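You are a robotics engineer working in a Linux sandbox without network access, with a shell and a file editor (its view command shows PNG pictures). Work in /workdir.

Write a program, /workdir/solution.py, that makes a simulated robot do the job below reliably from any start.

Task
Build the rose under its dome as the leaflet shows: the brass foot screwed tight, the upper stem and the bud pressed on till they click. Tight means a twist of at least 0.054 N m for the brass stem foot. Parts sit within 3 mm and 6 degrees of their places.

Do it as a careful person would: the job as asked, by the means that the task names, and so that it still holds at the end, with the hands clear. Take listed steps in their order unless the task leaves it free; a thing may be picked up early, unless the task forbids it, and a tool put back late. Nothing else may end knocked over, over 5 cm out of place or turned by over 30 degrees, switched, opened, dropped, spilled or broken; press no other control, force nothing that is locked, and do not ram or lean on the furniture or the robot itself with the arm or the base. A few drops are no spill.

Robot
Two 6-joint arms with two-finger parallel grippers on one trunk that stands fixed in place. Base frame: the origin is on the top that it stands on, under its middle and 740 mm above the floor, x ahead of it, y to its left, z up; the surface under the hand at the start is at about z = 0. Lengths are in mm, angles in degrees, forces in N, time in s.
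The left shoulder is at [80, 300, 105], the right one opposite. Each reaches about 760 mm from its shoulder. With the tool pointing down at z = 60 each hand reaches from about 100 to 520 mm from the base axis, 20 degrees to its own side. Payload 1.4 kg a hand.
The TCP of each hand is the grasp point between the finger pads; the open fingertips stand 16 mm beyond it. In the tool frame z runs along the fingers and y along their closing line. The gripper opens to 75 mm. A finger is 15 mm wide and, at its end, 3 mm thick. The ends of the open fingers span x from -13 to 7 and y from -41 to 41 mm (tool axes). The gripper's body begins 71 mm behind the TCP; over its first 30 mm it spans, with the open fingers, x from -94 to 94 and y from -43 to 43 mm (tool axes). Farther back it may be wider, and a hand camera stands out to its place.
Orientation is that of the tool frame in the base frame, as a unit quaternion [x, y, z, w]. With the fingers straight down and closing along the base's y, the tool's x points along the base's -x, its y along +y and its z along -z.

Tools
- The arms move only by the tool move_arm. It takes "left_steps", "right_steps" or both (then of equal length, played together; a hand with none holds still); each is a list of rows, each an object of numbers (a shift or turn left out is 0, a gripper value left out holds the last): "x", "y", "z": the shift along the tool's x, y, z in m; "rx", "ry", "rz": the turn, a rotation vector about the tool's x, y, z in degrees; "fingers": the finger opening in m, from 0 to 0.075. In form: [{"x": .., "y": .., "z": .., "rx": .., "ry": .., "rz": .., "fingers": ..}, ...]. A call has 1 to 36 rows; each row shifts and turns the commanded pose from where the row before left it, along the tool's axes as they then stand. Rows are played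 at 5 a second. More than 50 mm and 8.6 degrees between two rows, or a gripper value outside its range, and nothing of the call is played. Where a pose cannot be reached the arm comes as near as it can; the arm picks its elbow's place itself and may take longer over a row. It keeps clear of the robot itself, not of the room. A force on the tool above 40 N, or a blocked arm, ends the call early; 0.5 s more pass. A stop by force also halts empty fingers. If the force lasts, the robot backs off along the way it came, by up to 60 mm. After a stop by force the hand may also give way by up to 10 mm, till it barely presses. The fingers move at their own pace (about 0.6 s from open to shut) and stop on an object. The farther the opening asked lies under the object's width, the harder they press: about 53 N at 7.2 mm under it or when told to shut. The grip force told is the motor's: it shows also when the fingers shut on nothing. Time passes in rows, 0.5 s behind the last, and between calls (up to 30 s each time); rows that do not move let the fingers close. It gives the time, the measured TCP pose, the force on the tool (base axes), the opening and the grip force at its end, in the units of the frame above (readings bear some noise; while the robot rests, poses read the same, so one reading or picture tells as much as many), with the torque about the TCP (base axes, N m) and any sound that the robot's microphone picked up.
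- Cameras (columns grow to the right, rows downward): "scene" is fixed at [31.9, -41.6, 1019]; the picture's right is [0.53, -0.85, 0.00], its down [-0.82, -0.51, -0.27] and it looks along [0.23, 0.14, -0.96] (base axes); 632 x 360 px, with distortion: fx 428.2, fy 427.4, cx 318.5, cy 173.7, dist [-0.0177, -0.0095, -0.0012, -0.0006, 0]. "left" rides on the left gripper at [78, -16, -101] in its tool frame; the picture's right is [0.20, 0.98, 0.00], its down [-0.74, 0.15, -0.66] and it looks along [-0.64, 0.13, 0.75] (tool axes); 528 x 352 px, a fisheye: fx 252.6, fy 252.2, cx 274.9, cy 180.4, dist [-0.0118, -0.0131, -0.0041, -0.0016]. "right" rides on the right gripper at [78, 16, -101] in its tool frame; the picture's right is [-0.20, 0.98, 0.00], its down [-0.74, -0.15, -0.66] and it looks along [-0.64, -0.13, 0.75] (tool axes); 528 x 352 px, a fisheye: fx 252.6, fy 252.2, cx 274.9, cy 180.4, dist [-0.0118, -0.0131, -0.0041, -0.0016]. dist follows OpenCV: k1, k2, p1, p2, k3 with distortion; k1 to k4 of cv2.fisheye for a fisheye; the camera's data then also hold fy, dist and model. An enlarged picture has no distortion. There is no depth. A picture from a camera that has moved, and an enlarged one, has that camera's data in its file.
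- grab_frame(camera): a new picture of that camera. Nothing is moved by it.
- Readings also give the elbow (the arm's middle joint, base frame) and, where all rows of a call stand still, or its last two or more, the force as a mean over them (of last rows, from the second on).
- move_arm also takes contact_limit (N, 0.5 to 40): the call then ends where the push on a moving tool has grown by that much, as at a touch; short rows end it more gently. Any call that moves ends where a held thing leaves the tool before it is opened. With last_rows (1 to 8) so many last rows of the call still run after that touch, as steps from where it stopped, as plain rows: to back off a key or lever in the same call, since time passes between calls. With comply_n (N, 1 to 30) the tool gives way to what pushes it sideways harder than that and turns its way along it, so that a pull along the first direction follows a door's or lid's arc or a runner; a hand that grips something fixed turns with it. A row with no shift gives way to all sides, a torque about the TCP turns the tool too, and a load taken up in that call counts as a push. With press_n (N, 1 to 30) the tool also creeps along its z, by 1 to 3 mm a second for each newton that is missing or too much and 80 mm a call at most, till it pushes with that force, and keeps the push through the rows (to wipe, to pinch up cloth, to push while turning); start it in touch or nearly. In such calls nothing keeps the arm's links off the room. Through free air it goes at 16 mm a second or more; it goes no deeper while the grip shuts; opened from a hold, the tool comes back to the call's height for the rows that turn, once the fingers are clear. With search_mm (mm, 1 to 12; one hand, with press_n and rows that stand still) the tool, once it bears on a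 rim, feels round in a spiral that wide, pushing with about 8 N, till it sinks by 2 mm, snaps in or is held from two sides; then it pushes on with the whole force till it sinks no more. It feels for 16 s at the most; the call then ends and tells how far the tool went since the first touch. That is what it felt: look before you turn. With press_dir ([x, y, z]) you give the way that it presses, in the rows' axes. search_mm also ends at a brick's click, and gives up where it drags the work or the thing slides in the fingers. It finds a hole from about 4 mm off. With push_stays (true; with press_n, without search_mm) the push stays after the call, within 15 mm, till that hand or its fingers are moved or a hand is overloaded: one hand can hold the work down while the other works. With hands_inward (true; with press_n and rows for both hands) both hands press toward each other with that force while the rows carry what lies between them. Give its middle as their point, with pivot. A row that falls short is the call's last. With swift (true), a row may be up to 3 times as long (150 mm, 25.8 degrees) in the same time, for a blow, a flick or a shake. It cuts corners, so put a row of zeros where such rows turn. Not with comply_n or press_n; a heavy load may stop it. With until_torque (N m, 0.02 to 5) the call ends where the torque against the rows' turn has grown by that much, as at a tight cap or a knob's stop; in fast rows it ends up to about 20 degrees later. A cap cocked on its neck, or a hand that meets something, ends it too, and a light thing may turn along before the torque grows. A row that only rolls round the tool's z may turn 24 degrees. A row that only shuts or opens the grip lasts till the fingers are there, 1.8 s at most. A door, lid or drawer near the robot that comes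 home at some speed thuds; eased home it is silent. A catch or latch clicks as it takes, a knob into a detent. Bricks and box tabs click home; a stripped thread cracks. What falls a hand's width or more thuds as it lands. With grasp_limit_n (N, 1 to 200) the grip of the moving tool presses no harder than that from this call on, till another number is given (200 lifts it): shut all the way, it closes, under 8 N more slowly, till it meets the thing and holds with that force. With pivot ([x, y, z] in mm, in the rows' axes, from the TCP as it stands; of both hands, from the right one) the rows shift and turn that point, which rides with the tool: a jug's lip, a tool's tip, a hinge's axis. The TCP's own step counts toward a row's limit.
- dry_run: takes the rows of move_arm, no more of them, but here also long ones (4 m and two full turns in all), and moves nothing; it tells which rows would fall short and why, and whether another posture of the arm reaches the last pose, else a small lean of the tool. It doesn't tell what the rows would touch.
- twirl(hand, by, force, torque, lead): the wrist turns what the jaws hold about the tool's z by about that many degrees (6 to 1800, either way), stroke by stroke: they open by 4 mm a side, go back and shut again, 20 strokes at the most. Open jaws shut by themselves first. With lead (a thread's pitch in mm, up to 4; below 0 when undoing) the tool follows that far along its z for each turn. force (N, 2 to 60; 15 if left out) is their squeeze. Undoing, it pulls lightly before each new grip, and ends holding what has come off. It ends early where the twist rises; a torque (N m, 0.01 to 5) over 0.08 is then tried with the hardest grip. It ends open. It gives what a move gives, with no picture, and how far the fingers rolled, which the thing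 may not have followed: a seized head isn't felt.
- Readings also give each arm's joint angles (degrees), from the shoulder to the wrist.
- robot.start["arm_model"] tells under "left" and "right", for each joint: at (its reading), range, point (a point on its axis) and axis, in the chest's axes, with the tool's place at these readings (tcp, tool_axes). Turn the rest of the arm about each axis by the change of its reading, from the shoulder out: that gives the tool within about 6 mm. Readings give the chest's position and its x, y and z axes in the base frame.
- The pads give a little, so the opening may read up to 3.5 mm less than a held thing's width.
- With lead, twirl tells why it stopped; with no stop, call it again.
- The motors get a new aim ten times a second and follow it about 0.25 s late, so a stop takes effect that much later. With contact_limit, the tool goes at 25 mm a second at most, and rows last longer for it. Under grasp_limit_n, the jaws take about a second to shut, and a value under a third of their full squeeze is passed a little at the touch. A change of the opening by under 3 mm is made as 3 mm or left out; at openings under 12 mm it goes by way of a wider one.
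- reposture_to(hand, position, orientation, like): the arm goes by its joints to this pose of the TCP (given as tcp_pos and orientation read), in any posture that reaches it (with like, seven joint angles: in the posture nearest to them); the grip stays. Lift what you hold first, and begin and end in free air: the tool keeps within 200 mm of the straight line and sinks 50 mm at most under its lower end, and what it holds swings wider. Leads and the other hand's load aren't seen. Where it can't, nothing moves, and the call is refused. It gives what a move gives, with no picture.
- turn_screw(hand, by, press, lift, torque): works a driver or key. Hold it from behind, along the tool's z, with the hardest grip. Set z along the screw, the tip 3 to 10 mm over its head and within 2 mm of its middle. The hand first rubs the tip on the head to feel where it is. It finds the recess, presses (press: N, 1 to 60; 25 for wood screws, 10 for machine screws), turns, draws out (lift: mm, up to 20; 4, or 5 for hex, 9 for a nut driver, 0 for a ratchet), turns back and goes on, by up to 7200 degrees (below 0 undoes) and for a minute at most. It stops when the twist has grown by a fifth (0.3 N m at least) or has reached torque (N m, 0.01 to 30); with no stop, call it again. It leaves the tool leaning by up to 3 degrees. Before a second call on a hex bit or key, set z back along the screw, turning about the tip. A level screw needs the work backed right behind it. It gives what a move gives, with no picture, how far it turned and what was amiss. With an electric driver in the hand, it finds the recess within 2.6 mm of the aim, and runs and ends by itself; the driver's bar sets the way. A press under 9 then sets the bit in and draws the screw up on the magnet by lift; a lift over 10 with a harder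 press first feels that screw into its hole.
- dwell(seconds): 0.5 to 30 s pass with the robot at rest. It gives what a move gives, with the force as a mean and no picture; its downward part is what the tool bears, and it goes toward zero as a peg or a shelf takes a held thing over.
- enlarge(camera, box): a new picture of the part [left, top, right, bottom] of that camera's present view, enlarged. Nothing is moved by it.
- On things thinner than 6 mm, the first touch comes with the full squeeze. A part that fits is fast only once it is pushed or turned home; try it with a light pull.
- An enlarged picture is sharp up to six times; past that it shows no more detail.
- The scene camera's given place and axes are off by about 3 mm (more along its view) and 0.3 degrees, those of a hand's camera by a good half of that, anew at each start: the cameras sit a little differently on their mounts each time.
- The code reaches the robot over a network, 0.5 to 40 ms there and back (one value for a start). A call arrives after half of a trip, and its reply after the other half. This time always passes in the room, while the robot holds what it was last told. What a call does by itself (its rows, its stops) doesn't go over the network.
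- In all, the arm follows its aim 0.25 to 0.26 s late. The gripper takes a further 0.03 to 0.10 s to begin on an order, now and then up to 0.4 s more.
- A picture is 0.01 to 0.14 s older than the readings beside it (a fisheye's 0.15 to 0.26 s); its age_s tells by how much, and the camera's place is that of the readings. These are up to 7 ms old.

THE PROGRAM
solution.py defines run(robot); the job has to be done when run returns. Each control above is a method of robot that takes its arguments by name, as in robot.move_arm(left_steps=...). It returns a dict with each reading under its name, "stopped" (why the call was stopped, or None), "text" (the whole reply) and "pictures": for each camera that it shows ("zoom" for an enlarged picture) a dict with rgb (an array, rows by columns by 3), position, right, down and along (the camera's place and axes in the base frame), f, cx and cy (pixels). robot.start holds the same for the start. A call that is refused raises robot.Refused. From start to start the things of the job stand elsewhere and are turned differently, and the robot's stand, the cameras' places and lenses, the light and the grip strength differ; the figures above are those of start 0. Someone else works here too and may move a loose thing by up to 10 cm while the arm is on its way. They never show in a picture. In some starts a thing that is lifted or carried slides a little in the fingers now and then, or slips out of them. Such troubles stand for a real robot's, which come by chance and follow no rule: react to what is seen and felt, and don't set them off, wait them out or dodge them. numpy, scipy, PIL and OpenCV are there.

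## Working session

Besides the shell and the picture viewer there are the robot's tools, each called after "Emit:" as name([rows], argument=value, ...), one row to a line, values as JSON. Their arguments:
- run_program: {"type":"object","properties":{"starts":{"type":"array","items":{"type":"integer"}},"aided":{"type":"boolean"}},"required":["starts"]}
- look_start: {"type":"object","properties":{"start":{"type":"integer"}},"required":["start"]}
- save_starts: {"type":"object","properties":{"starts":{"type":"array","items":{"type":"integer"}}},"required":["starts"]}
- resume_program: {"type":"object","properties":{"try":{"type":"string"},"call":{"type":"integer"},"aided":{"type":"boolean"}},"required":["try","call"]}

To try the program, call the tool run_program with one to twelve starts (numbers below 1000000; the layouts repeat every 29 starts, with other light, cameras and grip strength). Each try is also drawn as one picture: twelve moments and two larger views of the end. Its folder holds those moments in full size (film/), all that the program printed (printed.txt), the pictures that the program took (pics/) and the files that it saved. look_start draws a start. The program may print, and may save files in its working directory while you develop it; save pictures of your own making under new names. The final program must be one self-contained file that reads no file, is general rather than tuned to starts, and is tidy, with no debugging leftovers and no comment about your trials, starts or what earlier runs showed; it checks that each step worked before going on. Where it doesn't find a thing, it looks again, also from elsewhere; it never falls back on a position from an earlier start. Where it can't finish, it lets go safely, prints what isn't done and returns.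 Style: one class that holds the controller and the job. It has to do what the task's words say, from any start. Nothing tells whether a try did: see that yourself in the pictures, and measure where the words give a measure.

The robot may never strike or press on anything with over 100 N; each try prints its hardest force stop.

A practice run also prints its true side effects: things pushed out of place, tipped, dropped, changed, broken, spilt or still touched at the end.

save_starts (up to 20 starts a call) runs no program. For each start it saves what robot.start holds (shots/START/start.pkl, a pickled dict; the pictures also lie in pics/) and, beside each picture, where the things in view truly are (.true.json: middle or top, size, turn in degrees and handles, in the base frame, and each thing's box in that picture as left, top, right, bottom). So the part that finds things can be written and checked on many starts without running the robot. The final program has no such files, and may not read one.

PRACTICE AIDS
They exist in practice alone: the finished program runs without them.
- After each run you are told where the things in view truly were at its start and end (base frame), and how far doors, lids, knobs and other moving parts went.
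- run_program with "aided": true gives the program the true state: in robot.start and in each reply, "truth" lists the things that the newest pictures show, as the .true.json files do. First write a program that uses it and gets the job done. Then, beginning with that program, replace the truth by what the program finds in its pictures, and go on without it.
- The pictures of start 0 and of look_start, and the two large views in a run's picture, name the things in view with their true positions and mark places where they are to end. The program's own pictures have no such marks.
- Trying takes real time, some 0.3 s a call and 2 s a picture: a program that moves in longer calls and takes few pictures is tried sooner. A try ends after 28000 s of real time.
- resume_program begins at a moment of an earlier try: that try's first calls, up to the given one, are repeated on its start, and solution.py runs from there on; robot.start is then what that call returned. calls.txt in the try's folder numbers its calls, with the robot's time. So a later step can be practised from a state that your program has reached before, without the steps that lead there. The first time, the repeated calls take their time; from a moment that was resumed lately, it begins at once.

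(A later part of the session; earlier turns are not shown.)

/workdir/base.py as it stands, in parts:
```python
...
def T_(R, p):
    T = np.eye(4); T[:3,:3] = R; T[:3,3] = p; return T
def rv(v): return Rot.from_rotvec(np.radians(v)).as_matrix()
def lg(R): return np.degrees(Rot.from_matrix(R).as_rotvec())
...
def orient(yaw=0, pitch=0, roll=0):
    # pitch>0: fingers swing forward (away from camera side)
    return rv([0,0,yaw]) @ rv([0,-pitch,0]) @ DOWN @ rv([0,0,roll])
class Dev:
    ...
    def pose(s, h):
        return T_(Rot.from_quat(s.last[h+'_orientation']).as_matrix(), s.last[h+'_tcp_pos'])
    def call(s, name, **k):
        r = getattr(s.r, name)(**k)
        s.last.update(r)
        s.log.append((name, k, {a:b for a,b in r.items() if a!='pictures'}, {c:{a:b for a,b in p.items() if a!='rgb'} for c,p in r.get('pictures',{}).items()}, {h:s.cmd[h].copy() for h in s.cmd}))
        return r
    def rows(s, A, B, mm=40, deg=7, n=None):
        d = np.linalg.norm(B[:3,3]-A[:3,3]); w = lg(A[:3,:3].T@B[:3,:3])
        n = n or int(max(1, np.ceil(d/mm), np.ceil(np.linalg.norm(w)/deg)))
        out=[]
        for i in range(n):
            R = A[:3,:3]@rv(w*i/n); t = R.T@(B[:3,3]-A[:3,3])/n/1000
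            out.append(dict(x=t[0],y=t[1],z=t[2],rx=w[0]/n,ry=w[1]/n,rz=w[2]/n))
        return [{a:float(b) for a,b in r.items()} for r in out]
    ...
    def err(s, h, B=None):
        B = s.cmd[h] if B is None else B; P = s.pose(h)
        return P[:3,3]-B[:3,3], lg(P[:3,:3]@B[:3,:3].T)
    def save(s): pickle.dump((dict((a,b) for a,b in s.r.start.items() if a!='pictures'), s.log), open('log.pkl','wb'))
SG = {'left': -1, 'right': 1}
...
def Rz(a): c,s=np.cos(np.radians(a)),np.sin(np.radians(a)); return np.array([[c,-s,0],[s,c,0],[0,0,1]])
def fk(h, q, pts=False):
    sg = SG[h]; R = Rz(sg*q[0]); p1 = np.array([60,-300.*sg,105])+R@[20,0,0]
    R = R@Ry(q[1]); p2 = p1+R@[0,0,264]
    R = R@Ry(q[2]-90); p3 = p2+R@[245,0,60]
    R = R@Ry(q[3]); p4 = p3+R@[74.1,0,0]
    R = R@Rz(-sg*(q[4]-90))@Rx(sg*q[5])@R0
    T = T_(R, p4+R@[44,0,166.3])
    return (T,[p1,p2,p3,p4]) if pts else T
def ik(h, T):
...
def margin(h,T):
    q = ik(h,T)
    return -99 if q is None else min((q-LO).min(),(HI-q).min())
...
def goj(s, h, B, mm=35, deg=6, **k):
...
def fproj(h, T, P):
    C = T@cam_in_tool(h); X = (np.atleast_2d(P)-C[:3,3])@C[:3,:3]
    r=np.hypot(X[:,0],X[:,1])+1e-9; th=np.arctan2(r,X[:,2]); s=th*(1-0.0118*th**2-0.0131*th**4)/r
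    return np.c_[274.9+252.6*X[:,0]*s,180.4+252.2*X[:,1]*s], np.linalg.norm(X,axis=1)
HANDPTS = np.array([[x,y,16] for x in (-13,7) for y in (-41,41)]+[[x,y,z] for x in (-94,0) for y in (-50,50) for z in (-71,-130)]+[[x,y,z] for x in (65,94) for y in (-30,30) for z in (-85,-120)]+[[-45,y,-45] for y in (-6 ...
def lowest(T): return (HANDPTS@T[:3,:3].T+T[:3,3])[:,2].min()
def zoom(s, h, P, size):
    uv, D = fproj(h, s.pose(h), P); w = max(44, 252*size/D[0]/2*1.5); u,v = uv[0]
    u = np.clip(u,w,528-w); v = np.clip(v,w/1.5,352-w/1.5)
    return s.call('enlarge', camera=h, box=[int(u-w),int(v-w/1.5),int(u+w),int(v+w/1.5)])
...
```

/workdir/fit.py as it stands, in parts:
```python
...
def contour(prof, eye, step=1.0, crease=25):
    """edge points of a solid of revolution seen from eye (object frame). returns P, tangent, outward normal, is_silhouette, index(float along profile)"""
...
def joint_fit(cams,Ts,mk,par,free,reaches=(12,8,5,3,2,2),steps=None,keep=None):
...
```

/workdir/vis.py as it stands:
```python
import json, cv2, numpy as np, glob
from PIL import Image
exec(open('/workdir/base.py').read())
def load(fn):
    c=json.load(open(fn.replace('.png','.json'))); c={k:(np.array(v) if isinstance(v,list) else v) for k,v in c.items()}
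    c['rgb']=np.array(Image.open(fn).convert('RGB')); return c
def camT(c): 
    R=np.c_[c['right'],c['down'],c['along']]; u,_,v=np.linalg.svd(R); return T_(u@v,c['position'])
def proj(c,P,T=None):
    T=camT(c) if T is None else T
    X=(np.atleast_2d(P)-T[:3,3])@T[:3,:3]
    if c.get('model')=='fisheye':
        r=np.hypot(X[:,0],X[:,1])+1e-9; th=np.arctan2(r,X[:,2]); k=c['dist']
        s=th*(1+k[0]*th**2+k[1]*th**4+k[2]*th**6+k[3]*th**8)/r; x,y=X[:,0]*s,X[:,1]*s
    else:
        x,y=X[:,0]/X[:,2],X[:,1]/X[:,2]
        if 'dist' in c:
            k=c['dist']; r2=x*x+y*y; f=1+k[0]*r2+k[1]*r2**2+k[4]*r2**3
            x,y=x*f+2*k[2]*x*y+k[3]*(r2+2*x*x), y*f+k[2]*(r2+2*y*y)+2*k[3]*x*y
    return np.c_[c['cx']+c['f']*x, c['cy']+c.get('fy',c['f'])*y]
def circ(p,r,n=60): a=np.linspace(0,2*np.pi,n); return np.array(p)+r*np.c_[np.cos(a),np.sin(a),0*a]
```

```bash
cd /workdir
cat >> base.py <<'EOF'
DB = np.array([0.45,0.8,1.1,1.55,0.85,0.7])
def qread(s,h): return ik(h,s.pose(h))
def play(s,h,Q,fingers=None,**k):
    P=[s.cmd[h]]+[fk(h,q) for q in Q]; rows=[]
    for a,b in zip(P,P[1:]): rows+=s.rows(a,b,45,8)
    if fingers is not None: rows[0]['fingers']=fingers/1000
    s.cmd[h]=P[-1]
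    while rows:
        r = s.call('move_arm', **{h+'_steps': rows[:36]}, **k); rows = rows[36:]
        if r['stopped'] or 'reach' in r['text']: print('!!', r['stopped'], [l for l in r['text'].split('\n') if 'reach' in l]); break
    return r
def ff(s,h,B,mm=30,deg=5,straight=False,hold=1,**k):
    A=s.pose(h); qa,qb=ik(h,A),ik(h,B); w=lg(A[:3,:3].T@B[:3,:3]); n=int(max(np.linalg.norm(A[:3,3]-B[:3,3])/mm,np.linalg.norm(w)/deg))+1
    Q=[ik(h,T_(A[:3,:3]@rv(w*t),A[:3,3]+t*(B[:3,3]-A[:3,3]))) if straight else qa+(qb-qa)*t for t in np.linspace(0,1,n+1)]
    sl=np.clip(ik(h,s.cmd[h])-qa,-DB,DB); U=[]
    for a,b in zip(Q,Q[1:]):
        sl=np.where(abs(b-a)>0.03,np.sign(b-a)*DB,sl); U.append(b+sl)
    return s.play(h,U+[U[-1]]*hold,**k)
def trim(s,h,B,gain=1.0,rev=0.75):
    q=qread(s,h); e=ik(h,B)-q; sl=ik(h,s.cmd[h])-q
    sg=np.sign(e); new=np.where(abs(e)<np.array([.03,.03,.03,.06,.08,.15]),sl,sg*np.maximum(sg*sl,rev*DB)+gain*e)
    return s.play(h,[q+new]*2)
Dev.play=play; Dev.ff=ff; Dev.trim=trim
EOF
cat > exp.py <<'EOF'
def run(robot):
    d = Dev(robot); h='right'; rng=np.random.default_rng(0)
    def rep(B,tag): e,w=d.err(h,B); print(tag,'%.2f'%np.linalg.norm(e),e,'%.2f'%np.linalg.norm(w),qread(d,h)-ik(h,B),'slack',ik(h,d.cmd[h])-qread(d,h))
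    B=T_(orient(0,10,0),[330,-330,100]); d.ff(h,B); rep(B,'ff')
    r=d.call('reposture_to',hand=h,position=list(B[:3,3]),orientation=list(Rot.from_matrix(B[:3,:3]).as_quat())); d.cmd[h]=B.copy(); rep(B,'repost'); print(r['clock'],[l for l in r['text'].split('\n') if not l.startswith(('left_','right_','chest'))])
    for i in range(8):
        big=i%2==0
        B=T_(orient(*rng.uniform([-20,10,-40],[20,30,40])),rng.uniform([280,-400,70],[400,-300,120])) if big else T_(B[:3,:3],B[:3,3]+rng.uniform(-3,3,3))
        d.ff(h,B); rep(B,'ff big' if big else 'ff small')
        for k in range(4): d.trim(h,B); rep(B,'   trim')
    B=T_(orient(0,0,0),[330,-330,50]); d.ff(h,B,fingers=0); rep(B,'ff')
    B=T_(orient(0,0,0),[330,-330,0]); r=d.ff(h,B,mm=3,straight=True,contact_limit=4); rep(B,'touch'); print(r['text'])
    for i in range(2): r=d.call('move_arm',right_steps=[{},{}]); rep(B,'still'); print(r['right_ft_force'])
    d.cmd[h]=d.pose(h); B=T_(orient(0,10,30),[350,-300,90]); d.ff(h,B); rep(B,'ff after')
    d.save()
EOF
cat base.py exp.py > solution.py
```

```text
(no output)
```

Emit:
run_program(starts=[0])

```text
start 0: the program ran to its end; ended at 53 s after 47 calls; force stops 0; side effects: none; picture: runs/006_start0/film.png
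truly, at the start (base frame, mm): round plinth middle [214.0, 5.0, 32.0], turned -9.0 degrees; moss ring middle [219.0, 240.0, 15.0], turned -91.0 degrees; leaf trio middle [254.0, 365.0, 16.0], turned 70.0 degrees; petal cup middle [332.0, 130.0, 23.0], turned -9.0 degrees; clear dome middle [360.0, -33.0, 100.0], turned -91.0 degrees; brass stem foot middle [359.0, 42.0, 16.0], turned -19.0 degrees; upper stem middle [305.0, -162.0, 18.0], turned 19.0 degrees; inner bud middle [426.0, 236.0, 29.0], turned 8.0 degrees; rose dome leaflet middle [571.0, 118.0, 133.0], turned -90.0 degrees; rose dome board middle [291.0, 103.0, 9.0], turned -91.0 degrees; kraft stock box middle [638.0, 454.0, 23.0], turned -88.0 degrees; kraft stock box middle [638.0, 546.0, 23.0], turned -94.0 degrees; kraft stock box middle [638.0, 638.0, 23.0], turned -87.0 degrees
truly, at the end (base frame, mm): round plinth middle [214.0, 5.0, 32.0], turned -9.0 degrees; moss ring middle [219.0, 240.0, 15.0], turned -91.0 degrees; leaf trio middle [254.0, 365.0, 16.0], turned 70.0 degrees; petal cup middle [332.0, 130.0, 23.0], turned -9.0 degrees; clear dome middle [360.0, -33.0, 100.0], turned -91.0 degrees; brass stem foot middle [359.0, 42.0, 16.0], turned -19.0 degrees; upper stem middle [305.0, -162.0, 18.0], turned 19.0 degrees; inner bud middle [426.0, 236.0, 29.0], turned 8.0 degrees; rose dome leaflet middle [571.0, 118.0, 133.0], turned -90.0 degrees; rose dome board middle [291.0, 103.0, 9.0], turned -91.0 degrees; kraft stock box middle [638.0, 454.0, 23.0], turned -88.0 degrees; kraft stock box middle [638.0, 546.0, 23.0], turned -94.0 degrees; kraft stock box middle [638.0, 638.0, 23.0], turned -87.0 degrees
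  0.16  0.13  0.07 -0.35 -0.15] slack [ 0.33 -0.79  0.8   1.1  -0.68 -0.68]
   trim 1.39 [-0.11  1.01 -0.95] 0.22 [ 0.11  0.1   0.11 -0.07 -0.12  0.04] slack [ 0.23 -0.89 -0.94 -1.09  0.76  0.48]
ff small 0.62 [ 0.06 -0.54  0.28] 0.42 [ 0.1  -0.11  0.04 -0.1   0.42  0.22] slack [ 0.13  0.91 -1.14 -1.45  0.43  0.48]
   trim 2.53 [ 0.86 -2.24  0.78] 0.54 [-0.22 -0.04 -0.1  -0.18  0.26  0.05] slack [-0.12  0.95 -1.04  1.35 -0.9  -0.58]
   trim 0.48 [-0.14  0.36  0.28] 0.13 [ 0.04  0.04 -0.12  0.19 -0.02  0.08] slack [ 0.3   0.92  0.94  1.16 -0.89 -0.6 ]
   trim 1.11 [-0.04 -0.94  0.58] 0.22 [-0.25 -0.06 -0.05  0.04 -0.16 -0.05] slack [-0.09 -0.54  1.   -1.21 -0.74 -0.48]
   trim 1.67 [-1.34  0.56 -0.82] 0.23 [ 0.04 -0.07  0.23  0.08 -0.   -0.05] slack [ 0.3   0.67  0.77 -1.24  0.64 -0.47]
ff 1.08 [0.1 0.4 1. ] 0.47 [ 0.13 -0.16 -0.06  0.11 -0.01 -0.33] slack [ 0.32  0.96 -1.04  1.44  0.86  1.03]
!! stopped in row 15 (right hand): the force on the tool changed by as much as was asked; the commanded pose now lies on the row's line, as far along as the tool got []
touch 15.66 [-2.2  0.3 15.5] 0.26 [ 0.04 -1.75 -1.59  3.58  0.02 -0.07] slack [ 0.27  2.55  2.69 -5.13  0.83  0.77]
clock: 48.8
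left_tcp_pos: [398.5, 292.3, 115.4]
left_orientation: [-0.002, 1.0, -0.009, -0.001]
left_ft_force: [1.5, -0.6, -0.7]
left_moment: [-0.01, 0.01, -0.02]
left_grip_width: 74.9
left_gripper_force: 0.1
left_joint angles: [0.7, 24.9, 0.0, 76.4, 78.9, 89.0, 0.9]
left_elbow: [191.0, 297.9, 344.9]
right_tcp_pos: [327.8, -329.7, 15.5]
right_orientation: [-0.001, 1.0, 0.0, -0.002]
right_ft_force: [-3.5, 0.7, 0.1]
right_moment: [-0.03, -0.09, 0.03]
right_grip_width: 0.0
right_gripper_force: 40.5
right_joint angles: [-5.4, 14.2, 0.0, 114.2, 51.7, 90.1, -5.5]
right_elbow: [144.0, -308.0, 360.9]
right joints allow a turn about the tool's z of: [130.0, -120.0]
chest position: [-0.4, -0.0, 105.0]
chest axes: [[1.0, 0.0, 0.0], [0.0, 1.0, 0.0], [0.0, 0.0, 1.0]]
stopped in row 15 (right hand): the force on the tool changed by as much as was asked; the commanded pose now lies on the row's line, as far along as the tool got
still 15.75 [-2.1  0.5 15.6] 0.34 [ 0.16 -1.76 -1.61  3.59  0.14 -0.07] slack [ 0.16  2.56  2.71 -5.14  0.71  0.77]
[-0.6, -0.8, -0.1]
still 15.74 [-2.   0.5 15.6] 0.34 [ 0.16 -1.74 -1.64  3.6   0.14 -0.07] slack [ 0.16  2.54  2.74 -5.15  0.71  0.77]
[-1.6, 0.0, -0.1]
ff after 4.72 [-1.7  0.2 -4.4] 1.05 [0.27 0.61 0.31 0.01 0.52 0.33] slack [ 0.18 -1.41 -1.41  1.54 -1.37  0.37]
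```

```bash
cd /workdir && cat $(ls -d runs/* | tail -1)/printed.txt | grep -v '^left_\|^chest'
```

```text
ff 4.09 [-3.5 -0.2 -2.1] 0.89 [-0.1   0.06  0.43  0.33  0.1   0.23] slack [-0.35 -0.86  0.67 -1.88 -0.1  -0.93]
repost 3.70 [-2.1  0.5 -3. ] 0.51 [ 0.14  0.04  0.65 -0.23  0.2   0.24] slack [-0.14 -0.04 -0.65  0.23 -0.2  -0.24]
2.1 ['clock: 2.1']
ff big 3.79 [-2.88  1.37 -2.04] 0.79 [ 0.31  0.11  0.29  0.37 -0.01  0.44] slack [ 0.14 -0.91  0.81  1.18 -0.19 -1.14]
   trim 1.51 [-1.38 -0.43 -0.44] 0.52 [-0.09  0.    0.06  0.32 -0.07 -0.45] slack [-0.25 -0.91 -0.88 -1.48 -0.12 -0.69]
   trim 0.79 [-0.08  0.77 -0.14] 0.53 [ 0.15 -0.03  0.04  0.03 -0.15 -0.36] slack [ 0.19 -0.88 -0.93 -1.51 -0.05  0.88]
   trim 0.76 [-0.18 -0.73 -0.14] 0.05 [-0.2  -0.05  0.07 -0.01 -0.07 -0.24] slack [-0.14 -0.85 -0.99 -1.47  0.71  1.12]
   trim 0.93 [-0.38  0.77 -0.34] 0.35 [ 0.19 -0.04  0.1  -0.06  0.09  0.54] slack [ 0.15  0.64 -1.09 -1.42  0.55  0.59]
ff small 1.56 [-1.42 -0.2  -0.6 ] 0.42 [-0.13  0.06  0.03  0.31 -0.15 -0.12] slack [ 0.58  0.74 -1.13  1.24  0.69 -0.58]
   trim 0.55 [-0.22  0.5  -0.1 ] 0.19 [ 0.17  0.04 -0.01  0.08  0.05  0.  ] slack [ 0.41 -0.64 -1.12 -1.24  0.64 -0.7 ]
   trim 1.12 [-0.02 -1.1   0.2 ] 0.32 [-0.17  0.18 -0.17  0.17  0.16  0.02] slack [-0.17 -0.82 -0.96 -1.42  0.54 -0.72]
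   trim 1.35 [-0.72  0.3  -1.1 ] 0.23 [ 0.03 -0.04  0.25 -0.07 -0.09 -0.11] slack [ 0.3  -0.78  0.57 -1.35 -0.55 -0.59]
   trim 2.16 [-1.12 -1.3  -1.3 ] 0.32 [-0.21 -0.07  0.34 -0.09  0.14 -0.03] slack [-0.12  0.67 -1.16  1.25  0.49 -0.67]
ff big 2.42 [-1.79 -1.56 -0.48] 0.54 [-0.27 -0.19  0.27 -0.03  0.16  0.22] slack [-0.18  0.99 -1.37 -1.52 -1.01 -0.92]
   trim 1.19 [ 0.81  0.64 -0.58] 0.47 [ 0.    0.09  0.07 -0.17 -0.31 -0.36] slack [ 0.33  0.91 -1.44 -1.38 -0.71 -0.56]
   trim 0.68 [ 0.51  0.44 -0.08] 0.20 [ 0.11 -0.04  0.1  -0.2   0.02 -0.04] slack [ 0.23 -0.56 -1.54  1.36  0.61  0.56]
   trim 1.96 [ 0.61 -1.76  0.62] 0.24 [-0.34  0.07 -0.15 -0.07 -0.17 -0.18] slack [-0.    0.53 -1.39  1.43  0.81  0.7 ]
   trim 2.98 [-2.09  0.44 -2.08] 0.46 [-0.08 -0.01  0.34  0.15 -0.09 -0.06] slack [ 0.41 -0.59  0.48  1.29  0.9   0.77]
ff small 4.00 [-0.74 -0.04 -3.93] 0.71 [-0.05  0.56  0.15  0.03 -0.03 -0.19] slack [ 0.5  -1.36  0.95 -1.58  0.88  0.89]
   trim 0.94 [-0.14  0.06 -0.93] 0.36 [-0.07  0.17 -0.01  0.02 -0.13  0.19] slack [ 0.57 -1.53 -0.81 -1.57  0.98  0.69]
   trim 2.18 [0.66 0.16 2.07] 0.64 [ 0.18 -0.46  0.16 -0.36  0.24  0.16] slack [ 0.4  -1.07 -0.99 -1.19  0.74 -0.68]
   trim 1.65 [ 0.16 -0.74  1.47] 0.50 [-0.11 -0.33  0.12 -0.25  0.02  0.15] slack [-0.23  0.93 -1.1   1.42 -0.65 -0.84]
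   trim 2.12 [-1.14  1.06 -1.43] 0.46 [ 0.09  0.1   0.09  0.25 -0.07 -0.06] slack [ 0.25  0.83 -1.2   1.17 -0.57 -0.77]
ff big 2.88 [-2.51  0.34 -1.36] 0.83 [-0.05  0.11  0.11  0.52 -0.25 -0.32] slack [ 0.5  -0.91  0.99  1.03  1.1   1.02]
   trim 2.08 [-1.91  0.74 -0.36] 0.51 [ 0.23 -0.    0.02  0.42  0.19  0.48] slack [ 0.27 -0.91 -0.85 -1.58  0.9   0.53]
   trim 0.63 [-0.51  0.04 -0.36] 0.55 [-0.09  0.15 -0.08  0.16 -0.04  0.42] slack [-0.25 -1.06 -0.75 -1.74 -0.6  -0.94]
   trim 1.44 [ 0.99  1.04 -0.16] 0.43 [ 0.21 -0.04  0.1  -0.3  -0.09 -0.13] slack [ 0.13 -1.02  0.73 -1.45 -0.54 -0.81]
   trim 1.03 [ 0.09 -0.96 -0.36] 0.29 [-0.06  0.16 -0.02 -0.    0.2  -0.19] slack [-0.28  0.44 -0.8   1.17  0.44 -0.76]
ff small 1.74 [-1.71  0.04 -0.34] 0.38 [ 0.05 -0.11  0.11  0.31  0.03 -0.16] slack [-0.5  -0.69 -1.21  1.24 -0.88 -0.54]
   trim 0.70 [-0.61  0.04 -0.34] 0.05 [-0.03 -0.15  0.18 -0.05 -0.05 -0.  ] slack [-0.47  0.75 -1.4  -1.11 -0.8   0.53]
   trim 0.53 [-0.41  0.04 -0.34] 0.05 [-0.03 -0.11  0.15 -0.06 -0.05 -0.  ] slack [-0.47  0.86 -1.55 -1.1  -0.8   0.53]
   trim 2.75 [ 1.69 -0.16  2.16] 0.29 [-0.12  0.14 -0.57  0.18 -0.12  0.02] slack [-0.38  0.72 -0.98  0.98 -0.73  0.5 ]
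   trim 0.35 [0.09 0.34 0.06] 0.09 [ 0.14 -0.02  0.02 -0.04  0.11  0.14] slack [ 0.2  -0.58  0.81 -1.12  0.53  0.39]
ff big 2.75 [-2.51 -1.09  0.25] 0.41 [-0.16 -0.45  0.35  0.19  0.18 -0.5 ] slack [-0.29  1.25 -1.45 -1.74 -1.03  1.2 ]
   trim 1.83 [1.69 0.71 0.05] 0.22 [ 0.15  0.21 -0.19 -0.18 -0.02  0.35] slack [ 0.18  1.04 -1.27 -1.56 -1.01  0.86]
   trim 0.83 [ 0.59 -0.39  0.45] 0.42 [-0.12  0.03 -0.1  -0.05 -0.08  0.31] slack [-0.21 -0.63  0.93  1.22 -0.95 -0.83]
   trim 1.95 [-0.71  1.21 -1.35] 0.50 [ 0.01  0.16  0.13  0.07 -0.35 -0.15] slack [ 0.33 -0.79  0.8   1.1  -0.68 -0.68]
   trim 1.39 [-0.11  1.01 -0.95] 0.22 [ 0.11  0.1   0.11 -0.07 -0.12  0.04] slack [ 0.23 -0.89 -0.94 -1.09  0.76  0.48]
ff small 0.62 [ 0.06 -0.54  0.28] 0.42 [ 0.1  -0.11  0.04 -0.1   0.42  0.22] slack [ 0.13  0.91 -1.14 -1.45  0.43  0.48]
   trim 2.53 [ 0.86 -2.24  0.78] 0.54 [-0.22 -0.04 -0.1  -0.18  0.26  0.05] slack [-0.12  0.95 -1.04  1.35 -0.9  -0.58]
   trim 0.48 [-0.14  0.36  0.28] 0.13 [ 0.04  0.04 -0.12  0.19 -0.02  0.08] slack [ 0.3   0.92  0.94  1.16 -0.89 -0.6 ]
   trim 1.11 [-0.04 -0.94  0.58] 0.22 [-0.25 -0.06 -0.05  0.04 -0.16 -0.05] slack [-0.09 -0.54  1.   -1.21 -0.74 -0.48]
   trim 1.67 [-1.34  0.56 -0.82] 0.23 [ 0.04 -0.07  0.23  0.08 -0.   -0.05] slack [ 0.3   0.67  0.77 -1.24  0.64 -0.47]
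ff 1.08 [0.1 0.4 1. ] 0.47 [ 0.13 -0.16 -0.06  0.11 -0.01 -0.33] slack [ 0.32  0.96 -1.04  1.44  0.86  1.03]
!! stopped in row 15 (right hand): the force on the tool changed by as much as was asked; the commanded pose now lies on the row's line, as far along as the tool got []
touch 15.66 [-2.2  0.3 15.5] 0.26 [ 0.04 -1.75 -1.59  3.58  0.02 -0.07] slack [ 0.27  2.55  2.69 -5.13  0.83  0.77]
clock: 48.8
right_tcp_pos: [327.8, -329.7, 15.5]
right_orientation: [-0.001, 1.0, 0.0, -0.002]
right_ft_force: [-3.5, 0.7, 0.1]
right_moment: [-0.03, -0.09, 0.03]
right_grip_width: 0.0
right_gripper_force: 40.5
right_joint angles: [-5.4, 14.2, 0.0, 114.2, 51.7, 90.1, -5.5]
right_elbow: [144.0, -308.0, 360.9]
right joints allow a turn about the tool's z of: [130.0, -120.0]
stopped in row 15 (right hand): the force on the tool changed by as much as was asked; the commanded pose now lies on the row's line, as far along as the tool got
still 15.75 [-2.1  0.5 15.6] 0.34 [ 0.16 -1.76 -1.61  3.59  0.14 -0.07] slack [ 0.16  2.56  2.71 -5.14  0.71  0.77]
[-0.6, -0.8, -0.1]
still 15.74 [-2.   0.5 15.6] 0.34 [ 0.16 -1.74 -1.64  3.6   0.14 -0.07] slack [ 0.16  2.54  2.74 -5.15  0.71  0.77]
[-1.6, 0.0, -0.1]
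ff after 4.72 [-1.7  0.2 -4.4] 1.05 [0.27 0.61 0.31 0.01 0.52 0.33] slack [ 0.18 -1.41 -1.41  1.54 -1.37  0.37]
```

```bash
cd /workdir
cat > exp.py <<'EOF'
def run(robot):
    d = Dev(robot); rng=np.random.default_rng(0); D=[]
    for B0 in (T_(orient(0,5,0),[330,-330,100]),T_(orient(0,55,0),[400,-330,100])):
      Bs={}
      for h in SG:
        B=B0.copy(); B[1,3]*=SG[h]; Bs[h]=B; d.goj(h,B)
        d.call('reposture_to',hand=h,position=list(B[:3,3]),orientation=list(Rot.from_matrix(B[:3,:3]).as_quat())); d.cmd[h]=B.copy()
      for i in range(120):
        k={};rec={}
        for h in SG:
            q=qread(d,h); s0=ik(h,d.cmd[h])-q; off=q-ik(h,Bs[h])
            sg=np.where(rng.random(6)<0.5-off/4,1,-1); s1=np.where(rng.random(6)<.25,s0,sg*(DB*rng.uniform(.4,1.1,6)+rng.uniform(0,.5,6)))
            N=fk(h,q+s1); k[h+'_steps']=d.rows(d.cmd[h],N,n=1)+[{}]; d.cmd[h]=N; rec[h]=(q,s0,s1)
        d.call('move_arm',**k)
        for h in SG: D.append((SG[h],B0[0,3],*rec[h],qread(d,h)-rec[h][0]))
    pickle.dump(D,open('D.pkl','wb'))
EOF
cat base.py exp.py > solution.py
```

```text
(no output)
```

Emit:
run_program(starts=[4])

```text
start 4: the program ran to its end; ended at 231 s after 248 calls; force stops 0; side effects: none; picture: runs/007_start4/film.png
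truly, at the start (base frame, mm): round plinth middle [310.0, -50.0, 32.0], turned -90.0 degrees; moss ring middle [265.0, 85.0, 15.0], turned -90.0 degrees; leaf trio middle [304.0, 196.0, 16.0], turned -71.0 degrees; petal cup middle [397.0, 73.0, 23.0], turned -45.0 degrees; clear dome middle [412.0, -185.0, 100.0], turned -90.0 degrees; brass stem foot middle [291.0, -136.0, 16.0], turned 97.0 degrees; upper stem middle [180.0, -62.0, 8.0], turned -160.0 degrees; inner bud middle [474.0, 150.0, 29.0], turned 80.0 degrees; rose dome leaflet middle [597.0, -123.0, 133.0], turned -92.0 degrees; rose dome board middle [340.0, -50.0, 9.0], turned -90.0 degrees; kraft stock box middle [688.0, 304.0, 23.0], turned -88.0 degrees; kraft stock box middle [688.0, 396.0, 23.0], turned -94.0 degrees
truly, at the end (base frame, mm): round plinth middle [310.0, -50.0, 32.0], turned -90.0 degrees; moss ring middle [265.0, 85.0, 15.0], turned -90.0 degrees; leaf trio middle [304.0, 196.0, 16.0], turned -71.0 degrees; petal cup middle [397.0, 73.0, 23.0], turned -45.0 degrees; clear dome middle [412.0, -185.0, 100.0], turned -90.0 degrees; brass stem foot middle [291.0, -136.0, 16.0], turned 97.0 degrees; upper stem middle [180.0, -62.0, 8.0], turned -160.0 degrees; inner bud middle [474.0, 150.0, 29.0], turned 80.0 degrees; rose dome leaflet middle [597.0, -123.0, 133.0], turned -92.0 degrees; kraft stock box middle [688.0, 304.0, 23.0], turned -88.0 degrees; rose dome board middle [340.0, -50.0, 9.0], turned -90.0 degrees; kraft stock box middle [688.0, 396.0, 23.0], turned -94.0 degrees
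```

```bash
cd /workdir && python3 - <<'EOF'
import pickle,numpy as np,glob,cv2
D=pickle.load(open(sorted(glob.glob('runs/*/D.pkl'))[-1],'rb'))
im=np.full((1000,1500,3),255,np.uint8)
for j in range(6):
    ox,oy=(j%3)*500+250,(j//3)*500+250; sc=240/[1.1,1.5,1.8,2.3,1.5,1.4][j]; sy=200
    for t in np.arange(-2.5,2.6,.5):
        if abs(t*sc)<245: cv2.line(im,(int(ox+t*sc),oy-240),(int(ox+t*sc),oy+240),(200,200,200),1); cv2.putText(im,'%.1f'%t,(int(ox+t*sc)-10,oy+235),0,.4,(0,0,0))
        if abs(t*sy)<245: cv2.line(im,(ox-240,int(oy-t*sy)),(ox+240,int(oy-t*sy)),(200,200,200),1)
    for sg,x,q,s0,s1,dq in D:
        col=(128,128,128) if s0[j]==s1[j] else ((0,0,255) if sg>0 else (0,140,255)) if s0[j]*s1[j]<0 else ((255,0,0) if sg>0 else (0,160,0))
        cv2.circle(im,(int(ox+s1[j]*sc),int(oy-dq[j]*sy)),2,col,-1 if x<350 else 1)
cv2.imwrite('tmp/a.png',im)
EOF
```

```text
(no output)
```

View /workdir/tmp/a.png

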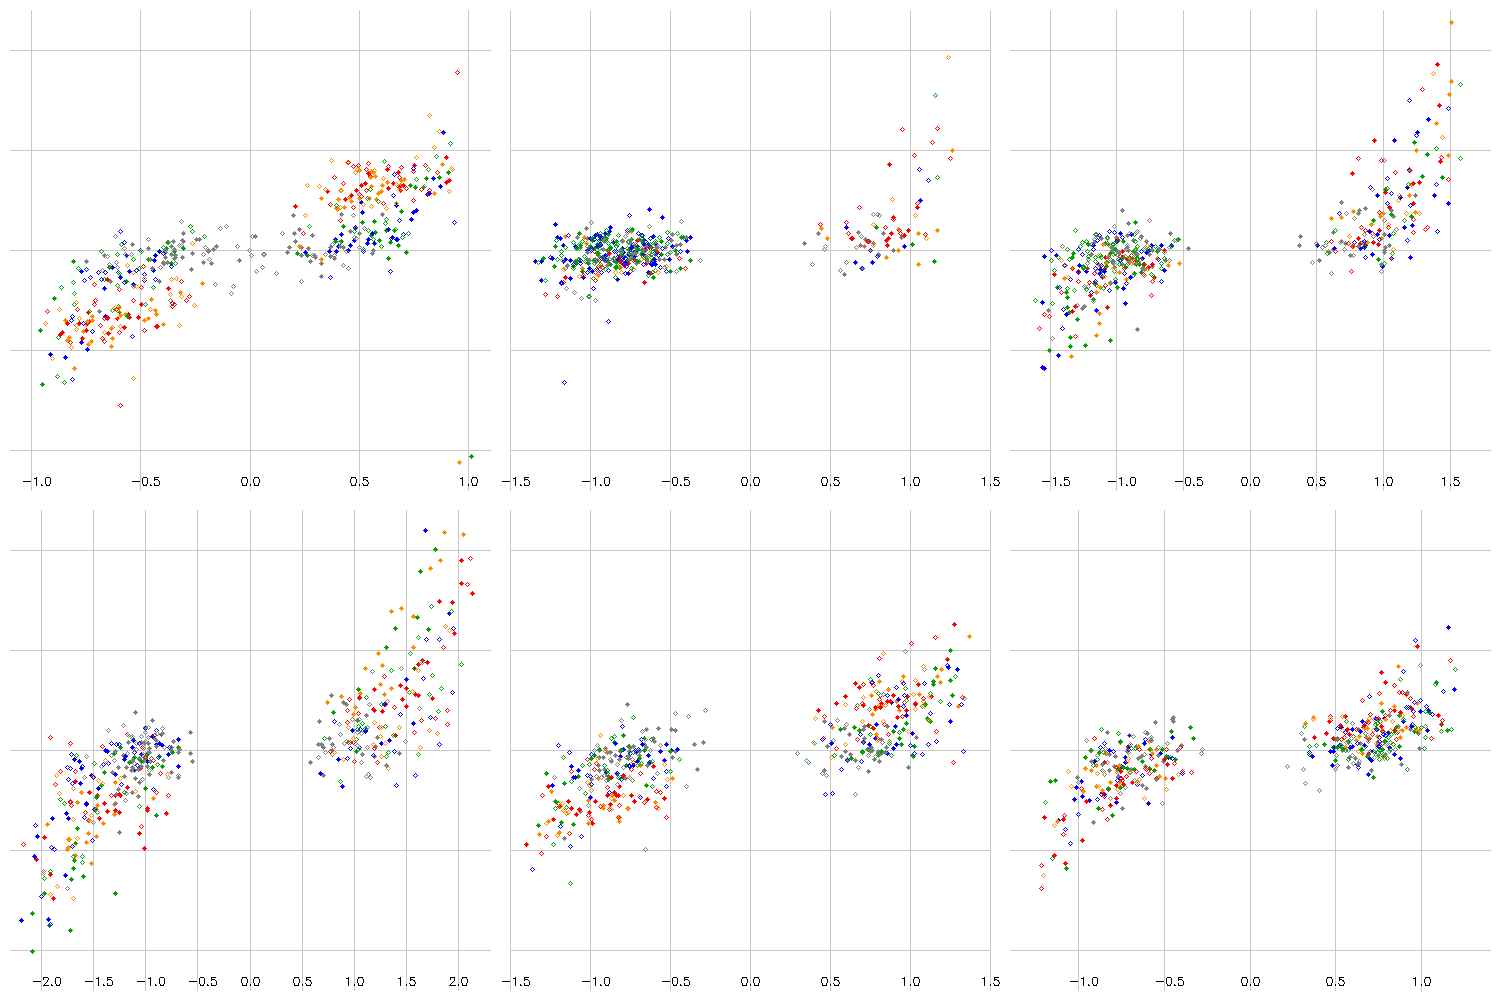

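```bash
cd /workdir
cat > exp.py <<'EOF'
def run(robot):
    d = Dev(robot); rng=np.random.default_rng(1)
    tr={t['name']:np.array(t['centre']) for t in robot.start['truth']}; P=tr['round plinth']; D=tr['clear dome']
    d.goj('right',T_(orient(0,10,0),[250,-330,170]))
    h='left'; d.goj(h,T_(orient(-30,15,0),[260,160,170]))
    def shot():
        d.call('move_arm',**{h+'_steps':[{}]}); r=d.zoom(h,P,135); np.save(f'z{len(d.log)-1}.npy',r['pictures']['zoom']['rgb'])
    n=0; first=None
    while n<26:
        T=T_(orient(rng.uniform(-90,0),rng.uniform(0,60),0)@rv([rng.uniform(-25,25),0,0])@Rz(rng.uniform(-80,80)),P+[rng.uniform(-90,0),rng.uniform(0,90),rng.uniform(50,130)])
        uv,dist=fproj(h,T,P); W=HANDPTS@T[:3,:3].T+T[:3,3]
        if margin(h,T)<3 or lowest(T)<75 or np.hypot(*(W-D)[:,:2].T).min()<100 or abs(uv[0,0]-275)>70 or not 70<uv[0,1]<135: continue
        if first is None or T[2,2]<first[2,2]: first=T
        d.ff(h,T); shot(); n+=1
    d.ff(h,first); shot(); q0=ik(h,first)
    for j in range(6):
        for s in (1.0,2.0,1.0,0.0,-1.0,0.0):
            q=ik(h,d.cmd[h]); q[j]=q0[j]+s*(.5+DB[j])*(1 if j!=3 else -1); d.play(h,[q,q]); shot()
    d.save()
EOF
cat base.py exp.py > solution.py
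```

```text
(no output)
```

Emit:
run_program(starts=[4,9], aided=true)

```text
start 4: the program ran to its end; ended at 171 s after 191 calls; force stops 0; side effects: none; picture: runs/008_start4/film.png
truly, at the start (base frame, mm): round plinth middle [310.0, -50.0, 32.0], turned -90.0 degrees; moss ring middle [265.0, 85.0, 15.0], turned -90.0 degrees; leaf trio middle [304.0, 196.0, 16.0], turned -71.0 degrees; petal cup middle [397.0, 73.0, 23.0], turned -45.0 degrees; clear dome middle [412.0, -185.0, 100.0], turned -90.0 degrees; brass stem foot middle [291.0, -136.0, 16.0], turned 97.0 degrees; upper stem middle [180.0, -62.0, 8.0], turned -160.0 degrees; inner bud middle [474.0, 150.0, 29.0], turned 80.0 degrees; rose dome leaflet middle [597.0, -123.0, 133.0], turned -92.0 degrees; rose dome board middle [340.0, -50.0, 9.0], turned -90.0 degrees; kraft stock box middle [688.0, 304.0, 23.0], turned -88.0 degrees; kraft stock box middle [688.0, 396.0, 23.0], turned -94.0 degrees
truly, at the end (base frame, mm): round plinth middle [310.0, -50.0, 32.0], turned -90.0 degrees; moss ring middle [265.0, 85.0, 15.0], turned -90.0 degrees; leaf trio middle [304.0, 196.0, 16.0], turned -71.0 degrees; petal cup middle [397.0, 73.0, 23.0], turned -45.0 degrees; clear dome middle [412.0, -185.0, 100.0], turned -90.0 degrees; brass stem foot middle [291.0, -136.0, 16.0], turned 97.0 degrees; upper stem middle [180.0, -62.0, 8.0], turned -160.0 degrees; inner bud middle [474.0, 150.0, 29.0], turned 80.0 degrees; rose dome board middle [340.0, -50.0, 9.0], turned -90.0 degrees; rose dome leaflet middle [597.0, -123.0, 133.0], turned -92.0 degrees

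start 9: the program ran to its end; ended at 173 s after 191 calls; force stops 0; side effects: none; picture: runs/008_start9/film.png
truly, at the start (base frame, mm): round plinth middle [310.0, 50.0, 32.0], turned -90.0 degrees; moss ring middle [269.0, 157.0, 15.0], turned -178.0 degrees; leaf trio middle [240.0, 292.0, 16.0], turned -165.0 degrees; petal cup middle [416.0, 207.0, 23.0], turned 75.0 degrees; clear dome middle [412.0, -85.0, 100.0], turned -90.0 degrees; brass stem foot middle [292.0, -71.0, 16.0], turned 132.0 degrees; upper stem middle [234.0, -138.0, 17.0], turned -164.0 degrees; inner bud middle [334.0, 282.0, 29.0], turned -89.0 degrees; rose dome board middle [340.0, 50.0, 9.0], turned -90.0 degrees; rose dome leaflet middle [607.0, 55.0, 133.0], turned -91.0 degrees; kraft stock box middle [688.0, 404.0, 23.0], turned -88.0 degrees; kraft stock box middle [688.0, 496.0, 23.0], turned -94.0 degrees; kraft stock box middle [688.0, 588.0, 23.0], turned -87.0 degrees
truly, at the end (base frame, mm): round plinth middle [310.0, 50.0, 32.0], turned -90.0 degrees; moss ring middle [269.0, 157.0, 15.0], turned -178.0 degrees; leaf trio middle [240.0, 292.0, 16.0], turned -165.0 degrees; petal cup middle [416.0, 207.0, 23.0], turned 75.0 degrees; clear dome middle [412.0, -85.0, 100.0], turned -90.0 degrees; brass stem foot middle [292.0, -71.0, 16.0], turned 132.0 degrees; upper stem middle [234.0, -138.0, 17.0], turned -164.0 degrees; inner bud middle [334.0, 282.0, 29.0], turned -89.0 degrees; rose dome board middle [340.0, 50.0, 9.0], turned -90.0 degrees; rose dome leaflet middle [607.0, 55.0, 133.0], turned -91.0 degrees
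```

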